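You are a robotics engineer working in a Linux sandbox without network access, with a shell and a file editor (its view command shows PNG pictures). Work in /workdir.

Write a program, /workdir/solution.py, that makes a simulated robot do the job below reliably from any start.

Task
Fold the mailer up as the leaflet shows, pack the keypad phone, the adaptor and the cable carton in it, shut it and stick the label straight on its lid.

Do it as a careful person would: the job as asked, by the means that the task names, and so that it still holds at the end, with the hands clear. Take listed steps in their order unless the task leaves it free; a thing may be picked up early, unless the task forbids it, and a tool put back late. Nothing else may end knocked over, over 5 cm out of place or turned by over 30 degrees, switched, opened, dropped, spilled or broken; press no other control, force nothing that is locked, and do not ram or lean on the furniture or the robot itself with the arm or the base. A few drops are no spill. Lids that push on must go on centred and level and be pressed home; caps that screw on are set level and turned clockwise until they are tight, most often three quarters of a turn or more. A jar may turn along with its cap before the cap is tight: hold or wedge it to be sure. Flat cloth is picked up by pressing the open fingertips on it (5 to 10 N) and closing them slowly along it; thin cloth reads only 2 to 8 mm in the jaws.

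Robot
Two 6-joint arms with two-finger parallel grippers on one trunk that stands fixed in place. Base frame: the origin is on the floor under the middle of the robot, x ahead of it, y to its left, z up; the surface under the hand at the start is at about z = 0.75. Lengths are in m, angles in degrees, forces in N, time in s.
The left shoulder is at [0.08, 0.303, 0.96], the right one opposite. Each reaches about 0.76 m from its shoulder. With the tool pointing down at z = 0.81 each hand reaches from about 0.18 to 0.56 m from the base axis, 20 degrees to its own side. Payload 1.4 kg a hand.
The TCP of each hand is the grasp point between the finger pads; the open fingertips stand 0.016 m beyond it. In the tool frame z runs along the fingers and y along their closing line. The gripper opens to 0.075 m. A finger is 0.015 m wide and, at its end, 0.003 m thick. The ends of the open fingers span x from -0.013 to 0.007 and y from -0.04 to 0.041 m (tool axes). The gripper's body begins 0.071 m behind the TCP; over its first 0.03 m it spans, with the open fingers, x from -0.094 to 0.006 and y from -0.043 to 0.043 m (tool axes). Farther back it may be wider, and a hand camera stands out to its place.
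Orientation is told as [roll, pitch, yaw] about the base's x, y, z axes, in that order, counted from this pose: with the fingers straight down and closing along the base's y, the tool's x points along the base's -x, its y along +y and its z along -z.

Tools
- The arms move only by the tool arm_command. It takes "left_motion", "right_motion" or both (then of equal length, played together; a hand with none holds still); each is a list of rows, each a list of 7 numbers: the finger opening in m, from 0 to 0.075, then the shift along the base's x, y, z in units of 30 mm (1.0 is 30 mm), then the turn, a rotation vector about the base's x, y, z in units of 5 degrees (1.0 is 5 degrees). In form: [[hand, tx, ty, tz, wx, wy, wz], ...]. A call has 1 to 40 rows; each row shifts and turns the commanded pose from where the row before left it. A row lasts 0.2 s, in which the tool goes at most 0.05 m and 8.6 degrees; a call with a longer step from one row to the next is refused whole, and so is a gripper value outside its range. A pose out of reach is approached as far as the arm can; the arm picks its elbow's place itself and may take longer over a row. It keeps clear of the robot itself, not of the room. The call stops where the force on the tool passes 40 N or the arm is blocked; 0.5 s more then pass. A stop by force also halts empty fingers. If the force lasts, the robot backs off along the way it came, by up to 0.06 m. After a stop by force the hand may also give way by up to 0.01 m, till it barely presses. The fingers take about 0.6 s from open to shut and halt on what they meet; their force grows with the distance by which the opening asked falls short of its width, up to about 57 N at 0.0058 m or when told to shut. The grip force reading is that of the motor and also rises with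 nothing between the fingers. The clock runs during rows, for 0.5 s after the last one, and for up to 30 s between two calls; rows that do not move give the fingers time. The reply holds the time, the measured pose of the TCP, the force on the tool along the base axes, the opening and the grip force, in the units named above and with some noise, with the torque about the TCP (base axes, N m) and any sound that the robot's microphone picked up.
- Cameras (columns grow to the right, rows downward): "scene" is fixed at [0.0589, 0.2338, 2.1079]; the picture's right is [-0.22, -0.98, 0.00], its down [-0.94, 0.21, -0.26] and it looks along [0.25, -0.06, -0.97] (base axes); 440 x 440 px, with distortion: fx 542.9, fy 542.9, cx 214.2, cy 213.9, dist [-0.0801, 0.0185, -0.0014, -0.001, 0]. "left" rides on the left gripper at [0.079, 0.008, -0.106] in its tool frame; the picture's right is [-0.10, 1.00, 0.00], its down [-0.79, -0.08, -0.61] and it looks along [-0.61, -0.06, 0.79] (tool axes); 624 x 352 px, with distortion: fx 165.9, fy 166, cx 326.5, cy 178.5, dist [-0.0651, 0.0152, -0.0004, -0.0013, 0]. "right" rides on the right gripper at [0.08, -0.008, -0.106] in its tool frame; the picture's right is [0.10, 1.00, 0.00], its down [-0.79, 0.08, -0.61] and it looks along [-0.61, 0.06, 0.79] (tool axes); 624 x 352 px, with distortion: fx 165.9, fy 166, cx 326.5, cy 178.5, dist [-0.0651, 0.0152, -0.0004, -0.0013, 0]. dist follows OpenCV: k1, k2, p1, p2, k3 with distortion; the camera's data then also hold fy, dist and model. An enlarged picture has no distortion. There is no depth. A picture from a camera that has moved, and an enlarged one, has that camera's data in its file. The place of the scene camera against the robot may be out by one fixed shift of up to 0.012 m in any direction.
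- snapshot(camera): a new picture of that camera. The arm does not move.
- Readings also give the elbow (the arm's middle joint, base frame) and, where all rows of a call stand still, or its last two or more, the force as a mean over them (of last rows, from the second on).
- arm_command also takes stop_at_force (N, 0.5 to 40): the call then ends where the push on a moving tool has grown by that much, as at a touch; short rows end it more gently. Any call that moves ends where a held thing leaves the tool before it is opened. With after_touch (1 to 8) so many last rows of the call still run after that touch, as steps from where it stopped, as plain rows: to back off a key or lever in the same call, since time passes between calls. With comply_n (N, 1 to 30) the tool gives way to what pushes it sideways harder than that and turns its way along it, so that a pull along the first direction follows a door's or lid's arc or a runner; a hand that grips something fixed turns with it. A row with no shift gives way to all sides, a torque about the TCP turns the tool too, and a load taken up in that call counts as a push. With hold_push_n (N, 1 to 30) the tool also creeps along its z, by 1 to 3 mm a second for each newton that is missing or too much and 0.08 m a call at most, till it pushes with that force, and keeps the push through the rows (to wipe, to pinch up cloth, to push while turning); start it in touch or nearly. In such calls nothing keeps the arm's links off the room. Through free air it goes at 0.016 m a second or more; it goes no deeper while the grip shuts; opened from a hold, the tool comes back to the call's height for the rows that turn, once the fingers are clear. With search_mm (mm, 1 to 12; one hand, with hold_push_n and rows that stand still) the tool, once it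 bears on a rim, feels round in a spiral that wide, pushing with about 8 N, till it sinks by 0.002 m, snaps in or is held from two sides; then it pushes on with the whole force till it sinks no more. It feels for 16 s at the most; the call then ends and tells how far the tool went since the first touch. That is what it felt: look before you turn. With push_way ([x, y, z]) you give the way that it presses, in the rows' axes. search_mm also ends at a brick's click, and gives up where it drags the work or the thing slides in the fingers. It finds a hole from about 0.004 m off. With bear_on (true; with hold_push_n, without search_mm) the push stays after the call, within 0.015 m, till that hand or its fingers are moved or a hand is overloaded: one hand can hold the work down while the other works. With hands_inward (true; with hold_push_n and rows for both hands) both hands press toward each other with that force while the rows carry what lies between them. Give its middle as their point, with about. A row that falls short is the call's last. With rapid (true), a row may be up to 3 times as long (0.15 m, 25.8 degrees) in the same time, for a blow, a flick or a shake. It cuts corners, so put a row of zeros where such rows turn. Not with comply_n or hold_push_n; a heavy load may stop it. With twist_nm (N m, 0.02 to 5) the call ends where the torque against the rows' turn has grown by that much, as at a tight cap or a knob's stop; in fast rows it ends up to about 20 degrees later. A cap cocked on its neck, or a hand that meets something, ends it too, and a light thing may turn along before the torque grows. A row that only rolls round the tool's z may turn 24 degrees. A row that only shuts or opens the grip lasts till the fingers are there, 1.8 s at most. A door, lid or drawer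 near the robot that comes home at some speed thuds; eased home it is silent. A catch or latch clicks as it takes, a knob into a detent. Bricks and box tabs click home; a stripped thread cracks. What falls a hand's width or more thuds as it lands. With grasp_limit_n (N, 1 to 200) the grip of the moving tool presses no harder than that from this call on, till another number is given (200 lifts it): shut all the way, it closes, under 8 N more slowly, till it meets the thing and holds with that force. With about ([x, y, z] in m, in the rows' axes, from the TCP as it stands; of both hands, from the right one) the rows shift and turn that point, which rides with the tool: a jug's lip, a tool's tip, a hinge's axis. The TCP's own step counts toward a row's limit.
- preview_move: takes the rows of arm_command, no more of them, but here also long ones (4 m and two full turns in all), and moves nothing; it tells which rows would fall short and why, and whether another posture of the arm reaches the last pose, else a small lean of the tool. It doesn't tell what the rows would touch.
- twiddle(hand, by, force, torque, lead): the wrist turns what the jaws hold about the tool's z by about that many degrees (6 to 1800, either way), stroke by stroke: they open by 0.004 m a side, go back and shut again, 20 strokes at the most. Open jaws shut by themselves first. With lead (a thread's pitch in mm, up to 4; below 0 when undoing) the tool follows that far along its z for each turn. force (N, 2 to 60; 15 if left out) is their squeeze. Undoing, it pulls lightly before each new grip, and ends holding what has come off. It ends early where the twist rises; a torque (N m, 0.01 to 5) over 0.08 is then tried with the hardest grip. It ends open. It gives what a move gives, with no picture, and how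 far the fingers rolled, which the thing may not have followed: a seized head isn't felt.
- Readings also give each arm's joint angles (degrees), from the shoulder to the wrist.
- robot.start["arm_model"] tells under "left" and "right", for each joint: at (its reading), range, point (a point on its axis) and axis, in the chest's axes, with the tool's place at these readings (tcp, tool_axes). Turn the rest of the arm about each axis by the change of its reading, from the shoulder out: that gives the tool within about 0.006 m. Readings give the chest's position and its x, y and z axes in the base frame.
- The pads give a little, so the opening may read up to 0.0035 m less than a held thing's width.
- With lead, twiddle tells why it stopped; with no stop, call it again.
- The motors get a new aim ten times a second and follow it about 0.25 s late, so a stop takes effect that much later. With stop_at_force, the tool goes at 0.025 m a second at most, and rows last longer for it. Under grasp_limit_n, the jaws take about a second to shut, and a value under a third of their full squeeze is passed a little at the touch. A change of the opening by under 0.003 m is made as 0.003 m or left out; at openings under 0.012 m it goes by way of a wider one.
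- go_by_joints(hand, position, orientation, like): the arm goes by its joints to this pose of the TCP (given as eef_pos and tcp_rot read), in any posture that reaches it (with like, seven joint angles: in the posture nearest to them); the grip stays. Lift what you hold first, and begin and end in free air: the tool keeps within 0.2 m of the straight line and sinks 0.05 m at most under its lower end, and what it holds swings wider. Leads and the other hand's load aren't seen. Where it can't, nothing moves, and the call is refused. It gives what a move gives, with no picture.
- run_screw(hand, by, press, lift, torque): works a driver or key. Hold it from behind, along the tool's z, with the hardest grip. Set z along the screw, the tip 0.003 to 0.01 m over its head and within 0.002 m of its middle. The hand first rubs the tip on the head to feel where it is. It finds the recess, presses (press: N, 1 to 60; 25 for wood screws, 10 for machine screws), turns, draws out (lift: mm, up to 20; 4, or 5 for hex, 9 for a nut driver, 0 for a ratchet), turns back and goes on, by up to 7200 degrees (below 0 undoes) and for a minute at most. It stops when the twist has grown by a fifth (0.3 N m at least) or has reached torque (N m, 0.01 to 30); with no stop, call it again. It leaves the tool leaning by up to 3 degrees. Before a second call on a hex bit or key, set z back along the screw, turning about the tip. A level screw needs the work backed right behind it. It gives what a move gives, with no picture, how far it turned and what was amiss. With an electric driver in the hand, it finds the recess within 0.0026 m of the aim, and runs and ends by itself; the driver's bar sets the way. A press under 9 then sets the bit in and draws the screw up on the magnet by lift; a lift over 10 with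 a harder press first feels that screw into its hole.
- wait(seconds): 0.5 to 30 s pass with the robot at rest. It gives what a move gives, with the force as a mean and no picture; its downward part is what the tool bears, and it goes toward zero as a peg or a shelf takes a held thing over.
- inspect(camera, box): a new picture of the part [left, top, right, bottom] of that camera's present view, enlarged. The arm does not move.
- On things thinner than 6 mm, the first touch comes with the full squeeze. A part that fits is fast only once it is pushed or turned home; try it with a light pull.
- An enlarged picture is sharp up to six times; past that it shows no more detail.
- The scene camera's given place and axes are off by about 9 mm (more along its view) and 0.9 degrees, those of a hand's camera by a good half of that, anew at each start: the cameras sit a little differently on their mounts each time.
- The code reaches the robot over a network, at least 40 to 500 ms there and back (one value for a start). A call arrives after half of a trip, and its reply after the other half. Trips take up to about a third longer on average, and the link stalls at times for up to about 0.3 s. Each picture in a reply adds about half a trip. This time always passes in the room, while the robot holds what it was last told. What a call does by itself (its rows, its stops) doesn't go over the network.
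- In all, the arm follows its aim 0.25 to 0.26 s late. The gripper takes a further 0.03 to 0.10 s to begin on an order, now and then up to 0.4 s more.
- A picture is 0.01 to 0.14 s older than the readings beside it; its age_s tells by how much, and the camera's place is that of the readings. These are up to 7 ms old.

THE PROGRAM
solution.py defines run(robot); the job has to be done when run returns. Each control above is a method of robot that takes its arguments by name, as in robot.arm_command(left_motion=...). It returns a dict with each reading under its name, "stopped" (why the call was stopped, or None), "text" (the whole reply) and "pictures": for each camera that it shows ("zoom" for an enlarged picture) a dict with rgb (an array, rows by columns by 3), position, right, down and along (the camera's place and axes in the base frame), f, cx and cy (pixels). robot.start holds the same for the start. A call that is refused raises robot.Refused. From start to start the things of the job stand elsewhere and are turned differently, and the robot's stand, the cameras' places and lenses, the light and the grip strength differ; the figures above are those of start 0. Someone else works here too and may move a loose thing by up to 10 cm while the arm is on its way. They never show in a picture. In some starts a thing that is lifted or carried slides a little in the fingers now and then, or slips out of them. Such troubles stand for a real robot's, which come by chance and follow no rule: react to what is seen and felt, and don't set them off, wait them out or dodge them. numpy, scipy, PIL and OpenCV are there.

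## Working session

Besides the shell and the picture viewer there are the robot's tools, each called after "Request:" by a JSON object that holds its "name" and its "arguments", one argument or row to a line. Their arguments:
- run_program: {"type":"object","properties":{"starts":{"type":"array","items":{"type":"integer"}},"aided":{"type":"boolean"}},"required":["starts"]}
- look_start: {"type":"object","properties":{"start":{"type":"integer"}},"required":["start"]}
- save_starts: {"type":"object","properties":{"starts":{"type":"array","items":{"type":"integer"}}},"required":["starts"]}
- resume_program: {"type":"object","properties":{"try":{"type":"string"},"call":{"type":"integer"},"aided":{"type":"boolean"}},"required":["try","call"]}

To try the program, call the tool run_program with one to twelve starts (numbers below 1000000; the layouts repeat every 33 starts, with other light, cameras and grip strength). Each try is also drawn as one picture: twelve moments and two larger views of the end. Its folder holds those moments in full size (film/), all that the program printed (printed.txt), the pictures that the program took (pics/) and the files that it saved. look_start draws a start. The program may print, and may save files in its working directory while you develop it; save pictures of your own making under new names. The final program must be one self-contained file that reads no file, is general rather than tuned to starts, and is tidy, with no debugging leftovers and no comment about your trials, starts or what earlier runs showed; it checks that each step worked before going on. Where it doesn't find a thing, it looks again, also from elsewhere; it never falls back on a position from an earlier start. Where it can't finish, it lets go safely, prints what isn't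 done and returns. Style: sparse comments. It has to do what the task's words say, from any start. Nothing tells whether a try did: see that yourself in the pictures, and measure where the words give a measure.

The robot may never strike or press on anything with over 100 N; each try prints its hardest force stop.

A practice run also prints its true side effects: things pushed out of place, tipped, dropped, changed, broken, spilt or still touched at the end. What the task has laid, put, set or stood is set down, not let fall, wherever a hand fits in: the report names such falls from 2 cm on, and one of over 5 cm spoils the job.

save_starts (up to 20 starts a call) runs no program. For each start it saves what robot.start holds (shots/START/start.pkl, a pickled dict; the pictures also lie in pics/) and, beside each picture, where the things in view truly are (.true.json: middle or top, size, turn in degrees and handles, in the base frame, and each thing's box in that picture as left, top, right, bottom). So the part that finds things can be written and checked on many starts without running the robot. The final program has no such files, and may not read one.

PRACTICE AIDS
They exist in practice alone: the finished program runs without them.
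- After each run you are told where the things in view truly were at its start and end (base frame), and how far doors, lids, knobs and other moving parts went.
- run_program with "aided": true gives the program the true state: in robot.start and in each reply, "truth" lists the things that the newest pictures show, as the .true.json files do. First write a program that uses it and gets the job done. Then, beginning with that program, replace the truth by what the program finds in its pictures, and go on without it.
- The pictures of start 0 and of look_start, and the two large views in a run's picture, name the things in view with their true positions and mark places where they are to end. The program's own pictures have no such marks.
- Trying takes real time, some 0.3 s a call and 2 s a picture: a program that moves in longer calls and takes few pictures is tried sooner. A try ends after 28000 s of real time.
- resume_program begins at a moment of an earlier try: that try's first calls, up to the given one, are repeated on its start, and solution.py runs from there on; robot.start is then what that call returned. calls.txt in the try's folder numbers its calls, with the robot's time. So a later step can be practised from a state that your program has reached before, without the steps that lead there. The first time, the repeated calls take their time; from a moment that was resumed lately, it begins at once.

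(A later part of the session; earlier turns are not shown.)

```bash
cd /workdir && cat src/z_run.py && cat src/c_room.py
```

```text
class Worker(Labeller):
    def learn_cameras(self, places, frame=None):
        """Calibrates on the flat blank; again, if the blank was moved meanwhile."""
        errors = [self.arm[h].errors for h in HANDS] + [self.eyes.scene_error]
        for _ in range(3):
            self.calibrate(frame or self.frame, places)
            fitted = self.frame
            self.find_blank()
            if fitted.near(self.frame, 0.006, 2):
                self.mailer.frame = fitted
                return
            self.arm["left"].errors, self.arm["right"].errors, self.eyes.scene_error = errors
            self.find_blank()
        raise Trouble("the cameras could not be calibrated")

    def survey(self):
        self.park(*HANDS)
        self.find_blank()
        self.learn_cameras(ROUGH, Frame(*np.clip(self.frame.out(MIDDLE / 2)[:2], (0.38, -0.04), (0.43, 0.04)), 0))
        self.find_label()
        for thing in self.things:
            self.locate(thing)
        self.room = Room(self.eyes.look("scene"), self.mailer, self.things, self.label)

    def make_room(self):
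        _, self.plan, way, in_way = self.room.plan(self.frame, self.things)
        self.arrange(way, in_way)

    def slide_blank(self):
        goal = self.plan["flat"]
        for attempt in range(14):
            self.find_blank()
            if (abs(wrap(self.frame.place - goal)) < vec(0.007, 0.012, 3) * (1 + attempt / 8)).all():
                return
            way = self.room.way(self.frame, goal, self.things)
            turns = abs(wrap(way[:, 2] - self.frame.yaw))
            for most in (58, 42, 27, 12):
                part = way[:max(2, np.argmax(turns > most))] if turns.max() > most else way
                if self.drag([Frame(*f) for f in part[:1:-3][::-1]] or [Frame(*part[-1])]):
                    break
        raise Trouble("the blank could not be slid into place")

    def place_blank(self):
        self.slide_blank()
        self.arrange([])
        self.plan_tray()
        self.learn_cameras(FINE)

    def lift_front(self):
        for attempt in range(8):
            lifted = self.mailer.folds["front"] > 30
            if not lifted:
                if self.mailer.folds["back"] < 10 and not self.frame.near(Frame(*self.plan["flat"]), 0.03, 9):
                    self.park(*HANDS)
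                    self.slide_blank()
                lifted = self.pry_front((-0.047, -0.05, -0.044, -0.052)[attempt % 4])
                self.track()
            if lifted or attempt % 2:
                if self.scoop_front():
                    return
                self.find("front")
        raise Trouble("the front wall could not be lifted")

    def fold_ends(self):
        for _ in range(5):
            if self.mailer.folds["back"] < 14:
                self.lift_front()
                self.crack_back()
            if 14 <= self.mailer.folds["back"] < 38:
                self.tilt_back()
                self.track("back")
            if self.mailer.folds["back"] >= 38:
                if not self.frame.near(Frame(*self.plan["flat"]), 0.035, 11):
                    self.park(*HANDS)
                    self.secure("right", "flat", self.take_front)
                    self.leave("right")
                    self.find("back")
                self.raise_back()
            self.leave(*HANDS)
            self.find("back")
            if self.mailer.folds["back"] > 65:
                return
        raise Trouble("the back wall could not be folded up")

    def fold_ears(self, hand):
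        """Folds the two ears of one side in; says whether the front wall stayed up meanwhile."""
        ears = {wall: f"{hand} {wall} ear" for wall in ("back", "front")}
        for _ in range(2):
            self.see_folds(*(name for name in ears.values() if self.mailer.folds[name]))
            limp = [wall for wall, name in ears.items() if self.mailer.folds[name] < 72]
            for wall in limp:
                self.fold_ear(hand, wall, loose=hand == "left")
            if limp:
                self.park(hand)
                self.track("back")
                if not (self.pinches("right") or self.front_stands("left")):
                    return False
        self.mailer.folds |= dict.fromkeys(ears.values(), 88)
        return True

    def set_walls(self):
        """Stands both end walls just short of upright, and leaves the left hand holding them so."""
        for attempt in range(8):
            if not self.pinches("right"):
                self.leave(*HANDS)
                self.find("back")
                self.secure("right", "ears", self.take_front)
            if self.mailer.folds["back"] < 72 - 2 * attempt:
                self.stand_back()
            else:
                self.stand_front("right", 87)
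                self.clamp_ears("left")
                if self.pinches("left") and abs(self.mailer.folds["back"] - 86) < 2.5 + attempt / 3:
                    self.leave("right")
                    self.track("back")
                    if self.walls_stand("left", 3.2 + attempt / 3):
                        return
                self.leave("left")
            if self.pinches("right"):
                self.track("back")
        raise Trouble("the end walls do not stand")

    def fold_left_ears(self):
        self.secure("right", "ears", self.take_front)
        self.fold_ears("left")

    def fold_right_ears(self):
        for _ in range(4):
            self.set_walls()
            if self.fold_ears("right"):
                return
        raise Trouble("the front wall does not stay up")

    def fold_left_side(self):
        for attempt in range(5):
            if attempt:
                self.leave(*HANDS)
                self.fold_right_ears()
            self.secure("right", "left", self.take_ears)
            if self.walls_stand("right", 3.5 + attempt / 2) and self.raise_side("left") and self.roll_side("left"):
                return
        raise Trouble("the left side could not be rolled in")

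    def fold_right_side(self):
        for _ in range(3):
            self.secure("left", "right", self.take_ears)
            if self.raise_side("right") and self.roll_side("right"):
                self.mailer.folds |= {"front": 89, "back": 89}
                return
            self.leave("right")
        raise Trouble("the right side could not be rolled in")

    def pack_all(self):
        self.secure("left", "pack", self.take_ears)
        self.leave("left")
        self.find()
        for thing in list(self.things):
            self.pack(thing)

    def fold_flaps(self):
        least = {"tuck": 45, "right wing": 82, "left wing": 82}
        for _ in range(3):
            limp = [name for name in least if self.mailer.folds[name] < least[name]]
            if not limp:
                return
            for name in limp:
                hand = "left" if name == "left wing" else "right"
                if not self.pinches(OTHER[hand]):
                    self.leave(hand)
                self.secure(OTHER[hand], "shut", self.hold_front)
                self.fold_tuck() if name == "tuck" else self.fold_wing(hand)
                self.park(hand)
            self.leave(*HANDS)
            self.find()
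            self.see_folds(*least)
        if min(self.mailer.folds[name] - least[name] for name in least) < -10:
            raise Trouble("the flaps of the lid do not stay folded")

    def shut(self):
        for _ in range(4):
            if self.mailer.folds["lid"] < 20:
                self.fold_flaps()
            if self.mailer.folds["lid"] >= 62 or self.shut_lid():
                self.press_lid()
            self.park("left")
            self.mailer.folds["back"] = 91
            if not self.track(variants=[{"lid": a, "tuck": 90 if a > 60 else 66} for a in range(90, -1, -18)]):
                break
            if self.mailer.folds["lid"] > 84:
                return
            self.see_folds("tuck", "left wing", "right wing")
        raise Trouble("the lid could not be shut")

    def stick_label(self):
        for _ in range(3):
            self.take_label()
            goal = Frame(*self.frame.out((0.001, -0.001, 0))[:2], self.frame.yaw - 1)
            held, seen = self.lay_label(goal)
            if seen:
                break
            self.rig.nudge("right", (-0.02, -0.05, 0.08), 0.03)
            self.park("right")
        else:
            raise Trouble("the label did not get to the lid")
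        self.press_label(held, seen)
        self.track()
        seen = self.see_label(seen)
        if not seen or not seen.near(self.frame, 0.02, 6):
            raise Trouble("the label is not straight on the lid")

    def stand_clear(self):
        """Lets go of whatever the hands hold, without dropping it, and takes them away."""
        for hand, arm in self.arm.items():
            self.rig.relax(hand)
            if arm.actual.p[2] < BENCH + 0.2:
                arm.aim = arm.actual.opened(arm.aim.w)
                self.release(hand, min(OPEN, arm.reading.w + 0.025))
            self.park(hand)

    def steps(self):
        return (self.survey, self.make_room, self.place_blank, self.fold_ends, self.fold_left_ears, self.fold_right_ears,
                self.fold_left_side, self.fold_right_side, self.pack_all, self.fold_flaps, self.shut, self.stick_label)


def run(robot):
    job = Worker(robot)
    steps = job.steps()
    for k, step in enumerate(steps):
        try:
            step()
        except Exception as trouble:
            job.stand_clear()
            print(f"Stopped: {trouble}. Not done:", ", ".join(s.__name__.replace("_", " ") for s in steps[k:]))
            return
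    print("The mailer is folded, packed, shut and labelled.")


BLANK = ((-0.117, 0.117, -0.142, 0.142), (-0.056, 0.056, -0.231, 0.231), (0.117, 0.278, -0.08, 0.08),
         (0.125, 0.21, -0.139, 0.139))
MIDDLE = vec(0.05, 0, 0)


def outline_points(boxes, spacing=0.012):
    rings = [corners_of(*box)[:, :2] for box in boxes]
    return np.concatenate([np.linspace(a, b, int(np.linalg.norm(b - a) / spacing) + 1, False)
                           for ring in rings for a, b in zip(ring, np.roll(ring, -1, 0))])


@functools.cache
def hand_cloud(w):
    """Points on the fingers, the gripper and its camera, in the tool frame."""
    rings = [(corners_of(x, 0.006, *sorted((s * w / 2, s * (w / 2 + t)))), z) for s in (1, -1)
             for z, x, t in ((TIP, -0.005, 0.003), (0.004, -0.016, 0.006), (-0.009, -0.028, 0.009), (-0.034, -0.055, 0.017))]
    rings += [(corners_of(-0.094, 0.006, -0.045, 0.045), z) for z in (-0.06, -0.083)]
    rings += [(corners_of(-0.075, 0.1, -0.025, 0.025), z) for z in (-0.1, -0.135)]
    rings += [(corners_of(-0.08, 0, -0.045, 0.045), z) for z in (-0.17, -0.21)]
    return np.concatenate([np.linspace(a, b, int(np.linalg.norm(b - a) / 0.008) + 1, False) + (0, 0, z)
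                           for ring, z in rings for a, b in zip(ring, np.roll(ring, -1, 0))])


class Stage:
    """A part of the work: where the arms can do it, and the room that it takes on the bench and above.

    Each row of reach holds a heading and the least and most x and y; front must stay on the bench.
    """

    def __init__(self, reach, best, low, tall, front):
        self.low, self.tall, self.front = low, tall, front
        reach, frames = np.array(reach, float), []
        for yaw in np.arange(reach[0, 0], reach[-1, 0] + 1, 5):
            x0, x1, y0, y1 = (np.interp(yaw, reach[:, 0], column) for column in reach.T[1:])
            frames += [(x, y, yaw) for x in np.arange(np.ceil(x0 * 200), x1 * 200 + 0.1) / 200
                       for y in np.arange(np.ceil(y0 * 100), y1 * 100 + 0.1) / 100]
        self.frames = np.array(frames)
        self.unease = (((self.frames - best) / (0.06, 0.12, 30)) ** 2).sum(1)


STAGES = {
    "flat": Stage(((0, 0.37, 0.415, -0.01, 0.05), (10, 0.37, 0.43, -0.03, 0.09), (20, 0.365, 0.41, -0.01, 0.09)), (0.405, 0.02, 3),
                  BLANK + ((-0.165, -0.11, -0.08, 0.1), (0.15, 0.2, 0.1, 0.165), (0.06, 0.115, 0.2, 0.235)),
                  ((-0.03, 0.09, -0.255, -0.2), (0, 0.25, 0.14, 0.295)), (-0.062, 0.09)),
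    "ears": Stage(((0, 0.385, 0.43, -0.04, 0.05), (10, 0.4, 0.44, -0.04, 0.11)), (0.41, 0.02, 3),
                  (BLANK[1], (-0.125, 0.095, -0.15, 0.175)),
                  ((-0.14, 0.05, -0.295, 0.295), (0.05, 0.085, -0.23, 0.23), (0.085, 0.185, 0.1, 0.29)), (-0.056, 0.05)),
    "left": Stage(((-5, 0.385, 0.44, -0.09, 0.1), (0, 0.385, 0.44, -0.09, 0.12), (10, 0.395, 0.44, -0.09, 0.12)), (0.41, 0.02, 0),
                  (BLANK[1], (-0.06, 0.06, 0.2, 0.255), (-0.135, -0.1, 0.295, 0.325)), ((-0.16, 0.055, 0.2, 0.365),), (-0.056, 0.05)),
    "right": Stage(((0, 0.385, 0.44, -0.06, 0.18), (10, 0.39, 0.44, -0.06, 0.18)), (0.41, 0.02, 0),
                   ((-0.06, 0.06, -0.255, 0.13),), ((-0.16, 0.055, -0.375, -0.2),), (-0.056, 0.05)),
    "pack": Stage(((0, 0.385, 0.43, -0.05, 0.1), (10, 0.385, 0.43, -0.05, 0.1)), (0.41, -0.02, 3),
                  ((-0.06, 0.06, -0.1, 0.13),), ((0.04, 0.08, -0.14, 0.14), (-0.06, 0.06, -0.14, 0.2)), (-0.056, 0.05)),
    "shut": Stage(((5, 0.37, 0.415, 0.06, 0.12), (10, 0.37, 0.415, 0.06, 0.12)), (0.39, 0.075, 7),
                  ((-0.06, 0.06, -0.1, 0.1),), ((-0.11, 0, -0.25, 0.25),), (-0.056, 0.05)),
}


class Room:
    """The distances from what stands on the bench, and the plans that keep the work clear of it."""

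    def __init__(self, view, mailer, things, label):
        top = self.top = Map(view, (0.5, 0.04), 0.6, 0.005)
        blank = top.painted(*mailer.polygons().values())
        feeder = top.painted(label.out(corners_of(*FEEDER)))
        known = top.painted(*(t.frame.out(corners_of(*t.box(0.015))) for t in things))
        share = (top.wood | blank | known | feeder)[:, abs(top.y[0] - 0.05) < 0.35].mean(1)
        self.edge = top.x[(share < 0.4) & (top.x[:, 0] < 0.4), 0].max() + 0.003
        known |= cv2.dilate(blank.astype(np.uint8), np.ones((5, 5), np.uint8)) > 0
        clutter = (~top.wood & ~known & (top.x > self.edge + 0.012)).astype(np.uint8)
        _, labels, stats, _ = cv2.connectedComponentsWithStats(clutter)
        clutter &= stats[labels, cv2.CC_STAT_AREA] > 12
        parked_arm = (top.x < 0.42) & (top.y > 0.42)
        self.tall = self.distances((cv2.morphologyEx(clutter, cv2.MORPH_OPEN, np.ones((6, 6), np.uint8)) > 0) & ~parked_arm | feeder)
        plinths = top.red & (self.tall < 0.035) & (self.distances(feeder) > 0.05) & ~known
        self.low = self.distances((clutter > 0) | feeder | plinths)

    def distances(self, mask):
        mask[0, 0] = True
        return ((distance_transform_edt(~mask) - distance_transform_edt(mask)) * self.top.cell).astype(np.float32)

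    def around(self, *things):
        return self.distances(self.top.painted(*(t.frame.out(corners_of(*t.box())) for t in things)))

    def read(self, field, P):
        i, j = np.moveaxis(self.top.cells(P).astype(np.float32), 2, 0)
        return cv2.remap(field, j, i, cv2.INTER_LINEAR, borderMode=cv2.BORDER_REPLICATE)

    def clearance(self, P):
        return min(np.maximum(self.read(field, P[None]), P[:, 2] - BENCH - height).min()
                   for field, height in ((self.low, 0.016), (self.tall, 0.2)))

    @staticmethod
    def spread(frames, points):
        c, s = cos(frames[:, 2:]), sin(frames[:, 2:])
        u, v = np.atleast_2d(points).T
        return np.dstack([frames[:, :1] + c * u - s * v, frames[:, 1:2] + s * u + c * v])

    def gap(self, field, frames, boxes):
        """For each frame, how near these boxes come to what the field measures."""
        return self.read(field, self.spread(frames, outline_points(boxes))).min(1)

    def crowding(self, field, frames, boxes, margin=0.022):
        return (np.maximum(margin - self.gap(field, frames, boxes), 0) / 0.012) ** 2

    def covering(self, field, frames, boxes, thing):
        inside = np.zeros(len(frames), bool)
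        d = thing.frame.o[:2] - frames[:, :2]
        c, s = cos(frames[:, 2]), sin(frames[:, 2])
        u, v = c * d[:, 0] + s * d[:, 1], c * d[:, 1] - s * d[:, 0]
        for u0, u1, v0, v1 in boxes:
            inside |= (u0 < u) & (u < u1) & (v0 < v) & (v < v1)
        return inside | (self.gap(field, frames, boxes) < 0.014)

    def plan(self, start, things):
        """A frame for each stage, a way for the blank to the first, and the things that must give way."""
        fields, own, hits = [self.around(t) for t in things], [], []
        for stage in STAGES.values():
            over = self.edge - self.spread(stage.frames, stage.front)[:, 0, 0]
            own.append(stage.unease + (np.maximum(over, 0) / 0.008) ** 2 + self.crowding(self.low, stage.frames, stage.low)
                       + self.crowding(self.tall, stage.frames, stage.tall))
            hits.append(np.array([self.covering(f, stage.frames, stage.low, t) for f, t in zip(fields, things)]))
        hits[-1][:] = False
        lattice = Lattice(self, start, fields, things)
        best = (np.inf,)
        for stay in map(np.array, itertools.product((1, 0), repeat=len(things))):
            costs = [c + 30 * stay @ h for c, h in zip(own, hits)]
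            for k, stage in reversed(list(enumerate(STAGES.values()))[:-1]):
                costs[k] = costs[k] + (self.carrying(stage.frames, list(STAGES.values())[k + 1].frames) + costs[k + 1]).min(1)
            frames, cost = [], costs[0].min() + 2.5 * (1 - stay).sum()
            for stage, c in zip(STAGES.values(), costs):
                frames.append(stage.frames[(c + (self.carrying(frames[-1][None], stage.frames)[0] if frames else 0)).argmin()])
            effort, way = lattice.way(frames[0], stay)
            if cost + effort < best[0]:
                best = cost + effort, dict(zip(STAGES, frames)), way, [t for t, s in zip(things, stay) if not s]
        return best

    def way(self, start, goal, things):
        return Lattice(self, start, [self.around(t) for t in things], things).way(goal, np.ones(len(things)))[1]

    def needed(self, frames, way):
        """The distance from the part of the bench that this plan needs."""
        rings = [Frame(*f).out(corners_of(*box)) for f in way for box in BLANK]
        rings += [Frame(*f).out(corners_of(*box)) for name, f in frames.items() if name != "shut" for box in STAGES[name].low]
        return self.distances(self.top.painted(*rings))

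    def spots(self, thing, needed, others):
        """Places for a thing, the best first: clear of the work, with room for the fingers."""
        frames = np.moveaxis(np.mgrid[0.27:0.68:0.01, 0.04:0.5:0.01, -90:90:15], 0, 3).reshape(-1, 3)
        frames = frames[self.gap(np.minimum(needed, self.low), frames, [(0, 0.002, 0, 0.002)]) > 0.02]
        body, fingers = [oblong(thing.length + 2 * thing.pins, thing.width)], [thing.fingers()]
        near = np.minimum(self.around(*others), self.low)
        over = self.edge + 0.015 - self.spread(frames, outline_points(body))[..., 0].min(1)
        cost = (self.crowding(needed, frames, body, 0.025) + 8 * self.crowding(near, frames, body + fingers, 0.016)
                + self.crowding(self.tall, frames, [(-0.13, 0.06, -0.06, 0.06)], 0.01) + (np.maximum(over, 0) / 0.01) ** 2
                + (((frames - (0.45, 0.3, -10)) / (0.3, 0.4, 150)) ** 2).sum(1))
        for other in others:
            cost += self.crowding(self.distances(self.top.painted(other.frame.out(corners_of(*other.fingers())))), frames, body, 0.012)
        return [(cost[k], Frame(*frames[k])) for k in cost.argsort()[:400]]

    @staticmethod
    def carrying(a, b):
        far = np.linalg.norm((a[:, None] - b) / (0.2, 0.3, 40), axis=2)
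        return far + 0.3 * (far > 1e-6)


class Lattice:
    """The places and headings through which the flat blank can be slid."""

    STEP = vec(0.01, 0.015, 7.5)

    def __init__(self, room, start, fields, things):
        self.origin = vec(*start.out(MIDDLE)[:2], start.yaw)
        low = np.minimum(np.ceil(((max(0.33, room.edge + 0.07), -0.15) - self.origin[:2]) / self.STEP[:2]), 0)
        high = np.maximum(np.floor(((0.54, 0.18) - self.origin[:2]) / self.STEP[:2]), 0)
        cells = np.moveaxis(np.mgrid[low[0]:high[0] + 1, low[1]:high[1] + 1, -28:29], 0, 3).reshape(-1, 3)
        self.middles = self.origin + cells * self.STEP
        self.frames = np.c_[room.spread(self.middles, -MIDDLE[:2])[:, 0], self.middles[:, 2]]
        self.crowding = np.concatenate([room.crowding(room.low, f, BLANK, 0.018) for f in np.array_split(self.frames, 4)])
        self.hits = np.array([np.concatenate([room.covering(field, f, BLANK, t) for f in np.array_split(self.frames, 4)])
                              for field, t in zip(fields, things)])
        self.first = abs(cells).sum(1).argmin()
        self.hits &= abs(cells).max(1) > 1
        self.pairs = cKDTree(cells).query_pairs(1.8, output_type="ndarray").T
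        self.lengths = np.linalg.norm((cells[self.pairs[0]] - cells[self.pairs[1]]) * self.STEP * (1, 1, 0.002), axis=1)

    def way(self, goal, stay):
        toll = 1 + 3 * self.crowding + 300 * stay @ self.hits
        graph = csr_matrix((self.lengths * toll[self.pairs].mean(0), self.pairs), (len(toll),) * 2)
        effort, before = dijkstra(graph, False, self.first, True)
        off = self.frames - goal
        off[:, 2] = wrap(off[:, 2])
        node = (effort + 1000 * np.linalg.norm(off * (1, 1, 0.002), axis=1)).argmin()
        way, total = [self.frames[node] - off[node]], effort[node]
        while before[node] >= 0:
            node = before[node]
            way.append(self.frames[node])
        return 4 * total, np.array(way[::-1])
```

```bash
cd /workdir && cat src/a_core.py
```

```text
"""Folds a roll-end mailer, packs three things in it, shuts it and labels it.

Lengths are in metres and angles in degrees. The mailer's frame has its origin on the bench under
the middle of the floor panel, u towards the lid, v to the left and z up.
"""
import copy
import functools
import itertools
import re

import cv2
import numpy as np
from scipy.ndimage import distance_transform_edt
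from scipy.optimize import least_squares
from scipy.sparse import csr_matrix
from scipy.sparse.csgraph import dijkstra
from scipy.spatial import cKDTree
from scipy.spatial.transform import Rotation

BENCH = 0.75
HANDS = ("left", "right")
SIDE = {"left": 1, "right": -1}
OTHER = {"left": "right", "right": "left"}
DOWN = np.diag([-1.0, 1.0, -1.0])
OPEN = 0.075
TIP = 0.016


class Trouble(Exception):
    """A step could not be finished."""


def vec(*a):
    return np.array(a, float)


UP = vec(0, 0, 1)


def unit(a):
    return a / np.linalg.norm(a)


def cross(a, b):
    return vec(a[1] * b[2] - a[2] * b[1], a[2] * b[0] - a[0] * b[2], a[0] * b[1] - a[1] * b[0])


def expm(w):
    return cv2.Rodrigues(np.asarray(w, float))[0]


def logm(R):
    return Rotation.from_matrix(R).as_rotvec()


def rx(a):
    return expm((np.radians(a), 0, 0))


def ry(a):
    return expm((0, np.radians(a), 0))


def rz(a):
    return expm((0, 0, np.radians(a)))


def sin(a):
    return np.sin(np.radians(a))


def cos(a):
    return np.cos(np.radians(a))


def wrap(a, period=360):
    return (a + period / 2) % period - period / 2


def ramp(a, low, high):
    return np.clip((a - low) / (high - low), 0, 1).astype(np.float32)


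class Pose:
    """A place and orientation of the TCP, the finger opening, and the force and moment that the hand exerts."""

    def __init__(self, p, R, w, load=(0,) * 6):
        self.p, self.R, self.w, self.load = p, R, w, vec(*load)

    def point(self, x=0.0, y=0.0, z=TIP):
        return self.p + self.R @ vec(x, y, z)

    def shifted(self, d):
        return Pose(self.p + d, self.R, self.w, self.load)

    def opened(self, w):
        return Pose(self.p, self.R, w, self.load)

    def eased(self, share=0.0):
        return Pose(self.p, self.R, self.w, share * self.load)

    def pushing(self, force, point=(0, 0, TIP)):
        return Pose(self.p, self.R, self.w, self.load + np.r_[force, cross(self.R @ vec(*point), force)])

    def towards(self, other, s):
        turn = expm(s * logm(other.R @ self.R.T))
        return Pose(self.p + s * (other.p - self.p), turn @ self.R, self.w + s * (other.w - self.w),
                    self.load + s * (other.load - self.load))


class Frame:
    """A place and heading on the bench."""

    def __init__(self, x, y, yaw):
        self.o, self.yaw, self.R = vec(x, y, BENCH), yaw, rz(yaw)

    @property
    def place(self):
        return vec(*self.o[:2], self.yaw)

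    def near(self, other, distance, turn):
        return np.linalg.norm(self.o - other.o) < distance and abs(wrap(self.yaw - other.yaw)) < turn

    def out(self, p):
        return np.asarray(p, float) @ self.R.T + self.o

    def into(self, p):
        return (np.asarray(p, float) - self.o) @ self.R

    def pose(self, p, turn, w, point=(0, 0, TIP), push=(0, 0, 0)):
        """The pose, turned so from pointing down, that puts this point of the tool at p."""
        R = self.R @ turn @ DOWN
        return Pose(self.out(p) - R @ vec(*point), R, w).pushing(self.R @ push, point)

    def swung(self, pose, pivot, turn):
        pivot, turn = self.out(pivot), self.R @ turn @ self.R.T
        return Pose(pivot + turn @ (pose.p - pivot), turn @ pose.R, pose.w, pose.load)


class Arm:
    """Kinematics of one arm, and a linear model of how far it truly lies from its readings."""

    JOINTS = [0, 1, 3, 4, 5, 6]
    # joint zeros, sag, shift and tilt of the mount, link lengths, then the camera's shift and turn
    MEAN = vec(*[0] * 6, 0.0005, 0.002, 0.007, 0.008, *[0] * 13)
    SPREAD = vec(*[0.012] * 3, *[0.04] * 3, 0.001, 0.002, 0.005, 0.01, *[0.004] * 3, 0.004, 0.004,
                 0.002, 0.002, *[0.004] * 3, *[0.006] * 3)
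    STIFFNESS = vec(68, 68, 68, 11, 11, 10)
    FRICTION = np.radians([0.17, 0.72, 0.52, 0.42, 0.33, 0.33])
    DROOP = np.radians([0, 0, -0.28, 0.12, 0, 0])
    REVERSAL = np.radians([0.1, 0.15, 0.15, 0.3, 0.3, 0.3])
    # the corners of the hand, and the edge of the robot's deck (x, z) that the arm keeps them from
    HULL = np.array([(0.094, 0, -0.124)] + [(x, s * y, z) for s in (1, -1) for x, y, z in (
        (0.004, 0.055, -0.06), (-0.098, 0.052, -0.06), (0.002, 0.042, -0.022), (-0.05, 0.012, -0.142), (-0.025, 0.015, -0.195))])
    DECK = vec(0.154, 0.864)

    def __init__(self, name, start):
        model = start["arm_model"][name]
        chest = vec(*start["chest position"])
        self.name = name
        self.zero = np.radians(model["at"])[self.JOINTS]
        self.limits = np.radians(model["range"])[self.JOINTS] + (0.04, -0.04)
        self.limits[2, 0] = 0.6
        self.points = np.array(model["point"])[self.JOINTS] + chest
        self.axes = np.array([unit(vec(*model["axis"][j])) for j in self.JOINTS])
        self.tcp = vec(*model["tcp"]) + chest
        self.tool = Rotation.from_matrix(np.array(model["tool_axes"]).T).as_matrix()
        self.errors = self.MEAN.copy()
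        self.read(start)
        self.restart(self.reading.w)

    def restart(self, w):
        """Takes the measured pose for the commanded one, as the robot does after a stop."""
        self.command, self.aim = self.reading.opened(w), self.actual.opened(w)
        self.wanted, self.heading, self.bias = self.q, np.zeros(6), np.zeros(3)

    def read(self, reply):
        n = self.name
        R = Rotation.from_euler("xyz", reply[n + "_tcp_rot"], degrees=True).as_matrix() @ DOWN
        self.reading = Pose(vec(*reply[n + "_eef_pos"]), R, float(np.clip(reply[n + "_width"], 0, OPEN)))
        self.q = np.radians(reply[n + "_joint angles"])[self.JOINTS]
        self.force = vec(*reply[n + "_contact_force"])

    def forward(self, q):
        R, t, axes, points = np.eye(3), np.zeros(3), [], []
        for axis, point, angle in zip(self.axes, self.points, q - self.zero):
            axes.append(R @ axis)
            points.append(R @ point + t)
            turn = expm(axis * angle)
            t = t + R @ (point - turn @ point)
            R = R @ turn
        p, axes, points = R @ self.tcp + t, np.array(axes), np.array(points)
        return p, R @ self.tool, np.vstack([np.cross(axes, p - points).T, axes.T]), points

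    def inverse(self, pose, q, weight=0.2):
        """Joint angles for a pose, and how far they miss it; out of reach, the place goes before the turn."""
        low, high = self.limits.T
        for _ in range(30):
            p, R, J, _ = self.forward(q)
            e = np.r_[pose.p - p, weight * logm(pose.R @ R.T)]
            if np.linalg.norm(e) < 2e-4:
                break
            J[3:] *= weight
            for _ in range(2):
                step = J.T @ np.linalg.solve(J @ J.T + 1e-5 * np.eye(6), e)
                J[:, (q <= low) & (step < 0) | (q >= high) & (step > 0)] = 0
            q = np.clip(q + step / max(1.0, abs(step).max() / 0.4), low, high)
            if abs(step).max() < 1e-3:
                break
        miss = np.linalg.norm(e)
        return (self.inverse(pose, q, 0.03)[0] if miss > 0.002 and weight > 0.1 else q), miss

    def error_terms(self, q):
        """The TCP's shift and turn for one unit of each of the arm's own errors."""
        p, R, J, pts = self.forward(q)
        masses = [(pts[1:3].mean(0), 1.2, 1), (pts[2:4].mean(0), 1.0, 2), (pts[3], 0.8, 3),
                  (p + R @ vec(-0.04, 0, -0.1), 0.7, 5)]
        load = [sum(cross(c - pts[j], (0, 0, -9.8 * m)) @ J[3:, j] for c, m, last in masses if last >= j)
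                for j in range(1, 5)]
        shifts = [np.r_[d, 0, 0, 0] for d in np.eye(3)]
        tilts = [np.r_[cross(a, p - pts[0]), a] for a in np.eye(3)[:2]]
        links = [np.r_[unit(pts[j + 1] - pts[j]), 0, 0, 0] for j in (1, 2)]
        return np.column_stack([J, J[:, 1:5] * load, *shifts, *tilts, *links])

    def corrected(self, pose, q, sign=1):
        e = sign * self.error_terms(q) @ self.errors[:-6]
        return Pose(pose.p + e[:3], expm(e[3:]) @ pose.R, pose.w)

    @property
    def actual(self):
        return self.corrected(self.reading, self.q)

    def links(self, q):
        """Points along the middle of the forearm and the wrist."""
        _, _, J, pts = self.forward(q)
        ends = ((pts[2], pts[3]), (pts[3], pts[4]), (pts[3] - 0.02 * J[3:, 3], pts[3] + 0.02 * J[3:, 3]), (pts[4], pts[4] + 0.04 * J[3:, 4]))
        return np.concatenate([np.linspace(a, b, 12) for a, b in ends])

    def deck_gap(self, pose):
        corners = (self.HULL @ pose.R.T + pose.p)[:, ::2]
        return np.linalg.norm(np.maximum(corners - self.DECK, 0), axis=1).min() - 0.017

    def reaches(self, *poses, gap=0.008):
        q = self.q
        for pose in poses:
            q, miss = self.inverse(pose, q)
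            if miss > 0.002 or self.deck_gap(self.corrected(pose, q, -1)) < gap:
                return False
        return True

    @property
    def lag(self):
        return self.aim.point() - self.actual.point()

    def lean_in(self, most, axes=(1, 1, 1)):
        """Adds the push that makes up for the lag, up to so many newtons in the soft directions."""
        _, R, J, _ = self.forward(self.q)
        J = J[:3] + np.cross(J[3:].T, TIP * R[:, 2]).T
        give, ways = np.linalg.eigh(J / self.STIFFNESS @ J.T)
        most = np.maximum(most, 0.004 / give)
        self.bias = ways @ np.clip(self.bias @ ways + 0.75 * (self.lag * axes @ ways) / give, -most, most)

    def rows(self, way):
        """Command rows that lead the soft joints by their friction and by the push that is wanted."""
        q, rows = self.q, []
        for k, pose in enumerate(way):
            q, _ = self.inverse(pose, q)
            q, _ = self.inverse(self.corrected(pose, q, -1), q)
            wanted = q + self.forward(q)[2].T @ pose.pushing(self.bias).load / self.STIFFNESS
            self.heading = np.clip(self.heading + (wanted - self.wanted) / self.REVERSAL, -1, 1)
            self.wanted = wanted
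            p, R = self.forward(wanted + self.FRICTION * self.heading + self.DROOP)[:2]
            while True:
                shift, turn = p - self.command.p, logm(R @ self.command.R.T)
                s = 1 / max(1.0, np.linalg.norm(shift) / 0.049, np.linalg.norm(turn) / np.radians(8.5))
                w = float(np.clip(pose.w, 0, OPEN))
                rows.append([w, *(s * shift / 0.03).tolist(), *(s * np.degrees(turn) / 5).tolist()])
                self.command = Pose(self.command.p + s * shift, expm(s * turn) @ self.command.R, w)
                if s == 1 or k < len(way) - 1:
                    break
        self.aim = way[-1]
        return rows

    def take_back(self, rows, short, aim):
        """Of these rows only the first was played, and it fell short by so much."""
        steps = np.array(rows)[:, 1:] * np.repeat((0.03, np.radians(5)), 3)
        steps[0] *= min(1, short / max(np.linalg.norm(steps[0, :3]), 1e-6))
        for step in steps[::-1]:
            self.command = Pose(self.command.p - step[:3], expm(-step[3:]) @ self.command.R, aim.w)
        self.aim = aim

    def rejoin(self):
        """In free air, corrects the record of the commanded pose by how far the arm lies from its aim."""
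        actual = self.actual
        self.command = Pose(self.command.p + actual.p - self.aim.p, actual.R @ self.aim.R.T @ self.command.R, self.command.w)


class Rig:
    """Moves the two arms along paths that are given in true coordinates."""

    def __init__(self, robot):
        self.robot = robot
        self.arm = {h: Arm(h, robot.start) for h in HANDS}
        self.reply = robot.start
        self.clicks = 0

    def call(self, **arguments):
        self.reply = self.robot.arm_command(**arguments)
        for arm in self.arm.values():
            arm.read(self.reply)
        self.clicks += self.reply["text"].count("click")
        return self.reply["stopped"]

    def previews(self, hand, poses):
        """Whether the robot itself finds these poses in reach, one after the other."""
        arm, rows = self.arm[hand], []
        q, last = arm.q, arm.command
        for pose in poses:
            q, _ = arm.inverse(pose, q)
            J = arm.forward(q)[2]
            lead = J @ (J.T @ pose.load / arm.STIFFNESS)
            pose = arm.corrected(Pose(pose.p + lead[:3], expm(lead[3:]) @ pose.R, pose.w), q, -1)
            rows.append([float(pose.w), *((pose.p - last.p) / 0.03).tolist(), *(np.degrees(logm(pose.R @ last.R.T)) / 5).tolist()])
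            last = pose
        return "fall short" not in self.robot.preview_move(**{hand + "_motion": rows})["text"]

    def move(self, step=0.02, turn=6.0, rest=0, options=None, resumes=2, **paths):
        """Goes through the poses given for each hand; says whether it got to the end."""
        paths = {h: list(p) if isinstance(p, (list, tuple)) else [p] for h, p in paths.items()}
        ways = {h: [self.arm[h].aim] for h in paths}
        for k in range(max(map(len, paths.values()))):
            legs = {h: (ways[h][-1], p[min(k, len(p) - 1)]) for h, p in paths.items()}
            n = int(np.ceil(max(max(np.linalg.norm(b.p - a.p) / step, abs(b.w - a.w) / max(step, 0.006),
                                    np.degrees(np.linalg.norm(logm(b.R @ a.R.T))) / turn,
                                    np.linalg.norm(b.load - a.load) / 6, 1)
                                for a, b in legs.values()) - 1e-6))
            for h, (a, b) in legs.items():
                ways[h] += [a.towards(b, (i + 1) / n) for i in range(n)]
        rows = {h: self.arm[h].rows(way[1:] + way[-1:] * rest) for h, way in ways.items()}
        length = max(map(len, rows.values()))
        rows = {h: r + [[r[-1][0], 0, 0, 0, 0, 0, 0]] * (length - len(r)) for h, r in rows.items()}
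        for i in range(0, length, 40):
            stopped = self.call(**{h + "_motion": r[i:i + 40] for h, r in rows.items()}, **options or {})
            if stopped:
                told = re.search(r"row (\d+) \((left|right) hand", stopped)
                row, culprit = (i + int(told[1]), told[2]) if told else (i + 1, None)
                remaining = {h: way[min(row, len(way) - 1):] for h, way in ways.items()}
                self.recover(remaining, culprit, resumes)
                harmless = "left the tool" in stopped or told and culprit not in ways
                return bool(harmless and resumes) and self.move(step, turn, 0, options, resumes - 1, **remaining)
            short = re.search(r"(left|right) hand out of reach.*?row (\d+).*?(?:short by ([\d.]+) m|$)", self.reply["text"], re.M)
            if short:
                row, by = i + int(short[2]), float(short[3] or 0)
                goes_on = bool(resumes) and 0 < by < 0.015 and row < len(ways[short[1]]) - 1
                for h, way in ways.items():
                    missed = h == short[1]
                    self.arm[h].take_back(rows[h][row - 1:], missed * by, way[min(row, len(way) - 1) - (missed and not goes_on)])
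                remaining = {h: way[min(row + 1, len(way) - 1):] for h, way in ways.items()}
                return goes_on and self.move(step, turn, rest, options, resumes - 1, **remaining)
        return True

    def recover(self, remaining, culprit, again):
        """A stop takes the push off both hands: one that was holding the work takes it up again."""
        holds = {h: (arm.aim.eased(0.8 if h == culprit else 1), arm.bias) for h, arm in self.arm.items() if h not in remaining}
        for h, arm in self.arm.items():
            arm.restart(remaining[h][0].w if h in remaining else arm.aim.w)
        for h, (aim, bias) in holds.items() if again else ():
            self.arm[h].bias = bias
            self.move(0.01, resumes=0, **{h: [aim.eased(), aim]})

    def follow(self, hand, poses, step=0.01, most=4.0, within=0.002, gate=1.0):
        """Goes through the poses, making up for light loads as they show; says whether it got there."""
        arm = self.arm[hand]
        for pose in poses:
            for _ in range(4):
                if not self.move(step, **{hand: pose}):
                    return False
                lag = np.linalg.norm(arm.lag)
                if pose is poses[-1] and lag < within:
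                    return True
                arm.lean_in(most)
                if pose is not poses[-1] and lag < gate:
                    break
        return lag < 3 * within

    def relax(self, hand):
        self.arm[hand].bias = np.zeros(3)

    def nudge(self, hand, shift, step=0.01):
        return self.move(step, **{hand: self.arm[hand].aim.shifted(vec(*shift))})
```

```bash
cd /workdir && cat src/d_job.py && cat tools/thawed.py
```

```text
PARK = {"left": (0.23, 0.55, 0.98), "right": (0.25, -0.48, 0.98)}


def lean(hand, pitch=0.0, roll=0.0, yaw=0.0, swing=0.0):
    """A tool turned by yaw towards the other hand, its top leant out to its own side and to the robot,
    and the whole then swung round from that side towards the robot."""
    return rz(SIDE[hand] * swing) @ ry(-pitch) @ rx(-SIDE[hand] * roll) @ rz(-SIDE[hand] * yaw)


def parked(hand):
    return Pose(vec(*PARK[hand]), rz(SIDE[hand] * 30) @ DOWN, OPEN)


class Job:
    def __init__(self, robot):
        self.rig = Rig(robot)
        self.arm = self.rig.arm
        self.eyes = Eyes(self.rig)
        self.mailer = Mailer(Frame(0.4, 0, 0))
        self.things = things_to_pack()
        self.label = self.room = self.plan = self.relief = None
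        self.ear_shift = dict.fromkeys(HANDS, 0.0)

    @property
    def frame(self):
        return self.mailer.frame

    def pose(self, *arguments, **named):
        return self.mailer.frame.pose(*arguments, **named)

    def park(self, *hands):
        away = {h: parked(h) for h in hands if np.linalg.norm(self.arm[h].aim.p - PARK[h]) > 0.002}
        for _ in range(4):
            if not away or self.rig.move(0.04, 7.5, **away):
                break
            for hand in away:
                self.rig.nudge(hand, (0.02, 0, 0.05), 0.03)
        else:
            return
        for arm in (self.arm[h] for h in away):
            if np.linalg.norm(arm.lag) > 0.011 and not arm.bias.any():
                arm.rejoin()

    def views(self, regions, hands):
        """Pictures of these round regions of the bench, and then of the bench as these hands see it."""
        for centre, radius in regions:
            yield self.eyes.overview(centre, radius), centre, radius
        for hand, (x, y, yaw) in itertools.product(hands, ((0.36, 0.38, 0), (0.3, 0.3, -35))):
            self.rig.move(0.04, 7.5, **{hand: Pose(vec(x, SIDE[hand] * y, 1.02), rz(SIDE[hand] * yaw) @ DOWN, OPEN)})
            view = self.eyes.look(hand)
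            self.park(hand)
            yield view, vec(0.48, SIDE[hand] * 0.25, BENCH), 0.3

    def find_blank(self):
        for view, _, _ in self.views([(vec(x, 0, BENCH), radius) for x, radius in ((0.45, 0.45), (0.5, 0.36), (0.45, 0.55))], HANDS):
            score, mailer = search_blank(view)
            x, _, share = fit_outline(lambda x: ([view], mailer.varied(x)), vec(0.02, 0.02, 0.1), (6, 4, 3))
            if score > 0.6 and share > 0.3:
                self.mailer = mailer.varied(x)
                return
        raise Trouble("the flat mailer is not to be seen")

    def measure(self, names, span, variants=({},)):
        """The share of the mailer that is seen, and the best fitting variant with its place and these folds measured."""
        view = self.eyes.overview(self.frame.out((0.02, 0, 0.03)), 0.24 + span)
        relief, free = Relief(view, self.room.edge), tuple(dict.fromkeys(("lid" if self.mailer.folds["right outer"] else "back", *names)))
        rough = [guess for folds in variants
                 for guess in relief.guesses(Mailer(self.frame, self.mailer.folds | folds), free if span > 0.1 else names, span)]
        mailer, share = max((relief.match(mailer, free) for mailer in rough), key=lambda found: found[1])
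        return share, mailer, relief

    def track(self, *names, variants=({},)):
        """Follows the mailer, looking farther afield if need be; says whether it was seen."""
        found = self.measure(names, 0.03, variants)
        if found[0] < 0.24:
            found = max(found, self.measure(names, 0.12, variants), key=lambda found: found[0])
        share, mailer, self.relief = found
        if share > 0.15:
            self.mailer = mailer
        return share > 0.15

    def find(self, *names):
        """Follows the mailer with the hands out of the way."""
        self.park(*HANDS)
        if not (self.track(*names) or self.track("back", "lid", *names)):
            raise Trouble("the mailer is not to be seen")

    def see_folds(self, *names):
        """Reads these folds off the last picture of the mailer."""
        for name in names:
            self.mailer.folds[name] = self.relief.fold(self.mailer, name, range(-15, 111, 5), 0.7)

    def see_front(self):
        """Reads off the last picture whether the folded front wall stands, or has sprung back."""
        self.mailer.folds["front"] = self.relief.fold(self.mailer, "front", (49, 86))
        return self.mailer.folds["front"] > 60

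    def calibrate(self, frame, places):
        shots, tips = [self.eyes.take("scene", self.eyes.scene_box(self.frame.out((0.07, 0, 0)), 0.29))], []
        for hand in HANDS:
            close = []
            for u, v, z, *turn in places:
                self.rig.move(0.04, 7.5, **{hand: frame.pose((u, SIDE[hand] * v, z), lean(hand, *turn), OPEN)})
                shots.append(self.eyes.take(hand))
                if turn[0] > 20:
                    close.append(self.eyes.take(hand, (256, 110, 396, 210)))
            px = self.eyes.finger_tips(close) if close else None
            if px is not None:
                tips.append((close[0], px))
            self.rig.nudge(hand, (0, 0, 0.06), 0.04)
            self.park(hand)
        self.mailer, misfit = self.eyes.calibrate(shots, tips, self.mailer)
        return misfit

    def touch(self, p, turn, force=(0, 0, 0)):
        """The pose of the shut fingers whose lowest corner is at the height of p."""
        R = turn @ DOWN
        return self.pose(vec(*p) + (0, 0, 0.0055 * abs(R[2, 0]) + 0.003 * abs(R[2, 1])), turn, 0, push=force)

    def drag_spots(self, hand, frames):
        """The places on the blank that this hand can follow through the frames, each with its track and pose."""
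        for spot in DRAG_SPOTS:
            track = np.array([f.out(spot) for f in frames])
            if (SIDE[hand] * track[:, 1]).min() < -0.07 or track[:, 0].min() < max(0.29, self.room.edge + 0.02):
                continue
            for pitch in (5, 16, 27):
                first = self.touch(spot, rz(-self.frame.yaw) @ lean(hand, pitch, 22, 45))
                poses = [first.shifted(p - track[0]) for p in track]
                if (self.arm[hand].reaches(*(p.shifted(0.03 * first.R[:, 2] + 0.03 * UP) for p in poses))
                        and min(self.room.clearance(hand_cloud(0) @ p.R.T + p.p) for p in poses) > 0.008):
                    yield track, poses, pitch
                    break

    def drag(self, frames):
        """Presses two fingertips, far apart, on the flat blank and slides it through the frames."""
        frames = [self.frame] + frames
        pairs = [(np.linalg.norm(a[0][0] - b[0][0]) - 0.002 * (a[2] + b[2]), a[1], b[1])
                 for a, b in itertools.product(*(list(self.drag_spots(h, frames)) for h in HANDS))
                 if (a[0] - b[0])[:, 1].min() > 0.11]
        if not pairs:
            return False
        ways, move = dict(zip(HANDS, max(pairs, key=lambda pair: pair[0])[1:])), self.rig.move
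        move(0.04, 7.5, **{h: way[0].shifted(0.08 * UP) for h, way in ways.items()})
        moved = move(0.012, **{h: [way[0].shifted(0.01 * UP), way[0], way[0].pushing(-6 * UP)] for h, way in ways.items()})
        for k in range(1, len(frames)):
            for _ in range(3):
                light = [h for h in HANDS if moved and self.arm[h].force[2] < 3]
                for hand in light:
                    ways[hand] = [pose.shifted(-0.003 * UP) for pose in ways[hand]]
                    moved &= self.rig.nudge(hand, -0.003 * UP)
            pulls = {h: 3.2 * (way[k].p - way[k - 1].p) / max(0.004, np.linalg.norm(way[k].p - way[k - 1].p)) for h, way in ways.items()}
            moved = moved and move(0.012, **{h: [pose.pushing(pulls[h] - 6 * UP) for pose in way[k - 1:k + 1]] for h, way in ways.items()})
        for _ in range(2):
            if moved and max(np.linalg.norm(self.arm[h].lag[:2]) for h in HANDS) > 0.004:
                for hand in HANDS:
                    self.arm[hand].lean_in(2, (1, 1, 0))
                moved = move(0.012, **{h: self.arm[h].aim for h in HANDS})
        for hand in HANDS:
            self.rig.relax(hand)
        ends = {h: arm.aim.eased().shifted(-arm.lag * (1, 1, 0)) for h, arm in self.arm.items()}
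        move(0.015, **{h: [end.pushing(-6 * UP), end, end.shifted(0.015 * UP)] for h, end in ends.items()})
        move(0.04, **{h: end.shifted(0.1 * UP) for h, end in ends.items()})
        self.park(*HANDS)
        return True


DRAG_SPOTS = [(u, s * v, Mailer.CARD) for u, v in ((0, 0.2), (0, 0.13), (0, 0.06), (-0.085, 0.115), (-0.09, 0.05), (0.085, 0.115),
                                                   (0.09, 0.04), (0.18, 0.11), (0.17, 0.04), (0.245, 0.04)) for s in (1, -1)]
ROUGH = ((-0.02, 0.06, 0.12, 10, 10, 30), (0.0, 0.12, 0.12, 0, 25, 90))
FINE = ((0.0, 0.22, 0.09, 0, 10, 90), (0.08, 0.15, 0.09, 25, 30, 70), (-0.02, 0.12, 0.09, 0, 40, 90),
        (-0.11, 0.02, 0.07, 5, 10, 80), (-0.04, -0.03, 0.09, 30, 20, 40), (-0.07, 0.15, 0.06, -5, -10, 0),
        (0.0, 0.08, 0.08, 30, 0, -20), (-0.02, 0.02, 0.04, 15, 0, 0))
import sys,os,pickle
os.makedirs('/tmp/thaw',exist_ok=True); os.chdir('/tmp/thaw')
import glob
exec(''.join(open(f).read() for f in sorted(glob.glob('/workdir/src/*.py'))))
np.set_printoptions(precision=3,suppress=True,linewidth=200)
_d=open('/workdir/dev.py').read()
Top=Worker
exec(_d[_d.index('def thaw'):_d.index('class Spy')])
def job(run,ck):
    n,fr,parts=pickle.load(open(f'/workdir/runs/{run}/ck_{ck}.pkl','rb'))
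    j=thaw(fr,None); j.eyes.rig=j.rig; j.arm=j.rig.arm
    return j,parts
```

```bash
cd /workdir && for f in runs/09[678]_*/log.txt; do awk -v f=$f '/#### /{s=$0} /out of reach|>>/{ if (s ~ /fold_ends|lift|scoop/) c++ } END{print f, c+0}' $f; done | awk '$2>0'; grep -n ">>" runs/098_start125/log.txt | head -20
```

```text
141:  [167] >> right hand out of reach, approached as far as the arm can: row 16 (row 16: the arm would meet the robot's body; short by 0.006 m and 2.0 degrees)
143:  [168] >> right hand out of reach, approached as far as the arm can: row 1 (row 1: the arm would meet the robot's body; short by 0.02 m and 4.0 degrees)
145:  [169] >> right hand out of reach, approached as far as the arm can: row 1 (row 1: the arm would meet the robot's body; short by 0.024 m and 5.0 degrees)
388:  [365] >> heard: click, click
431:  [399] >> heard: click, click
```

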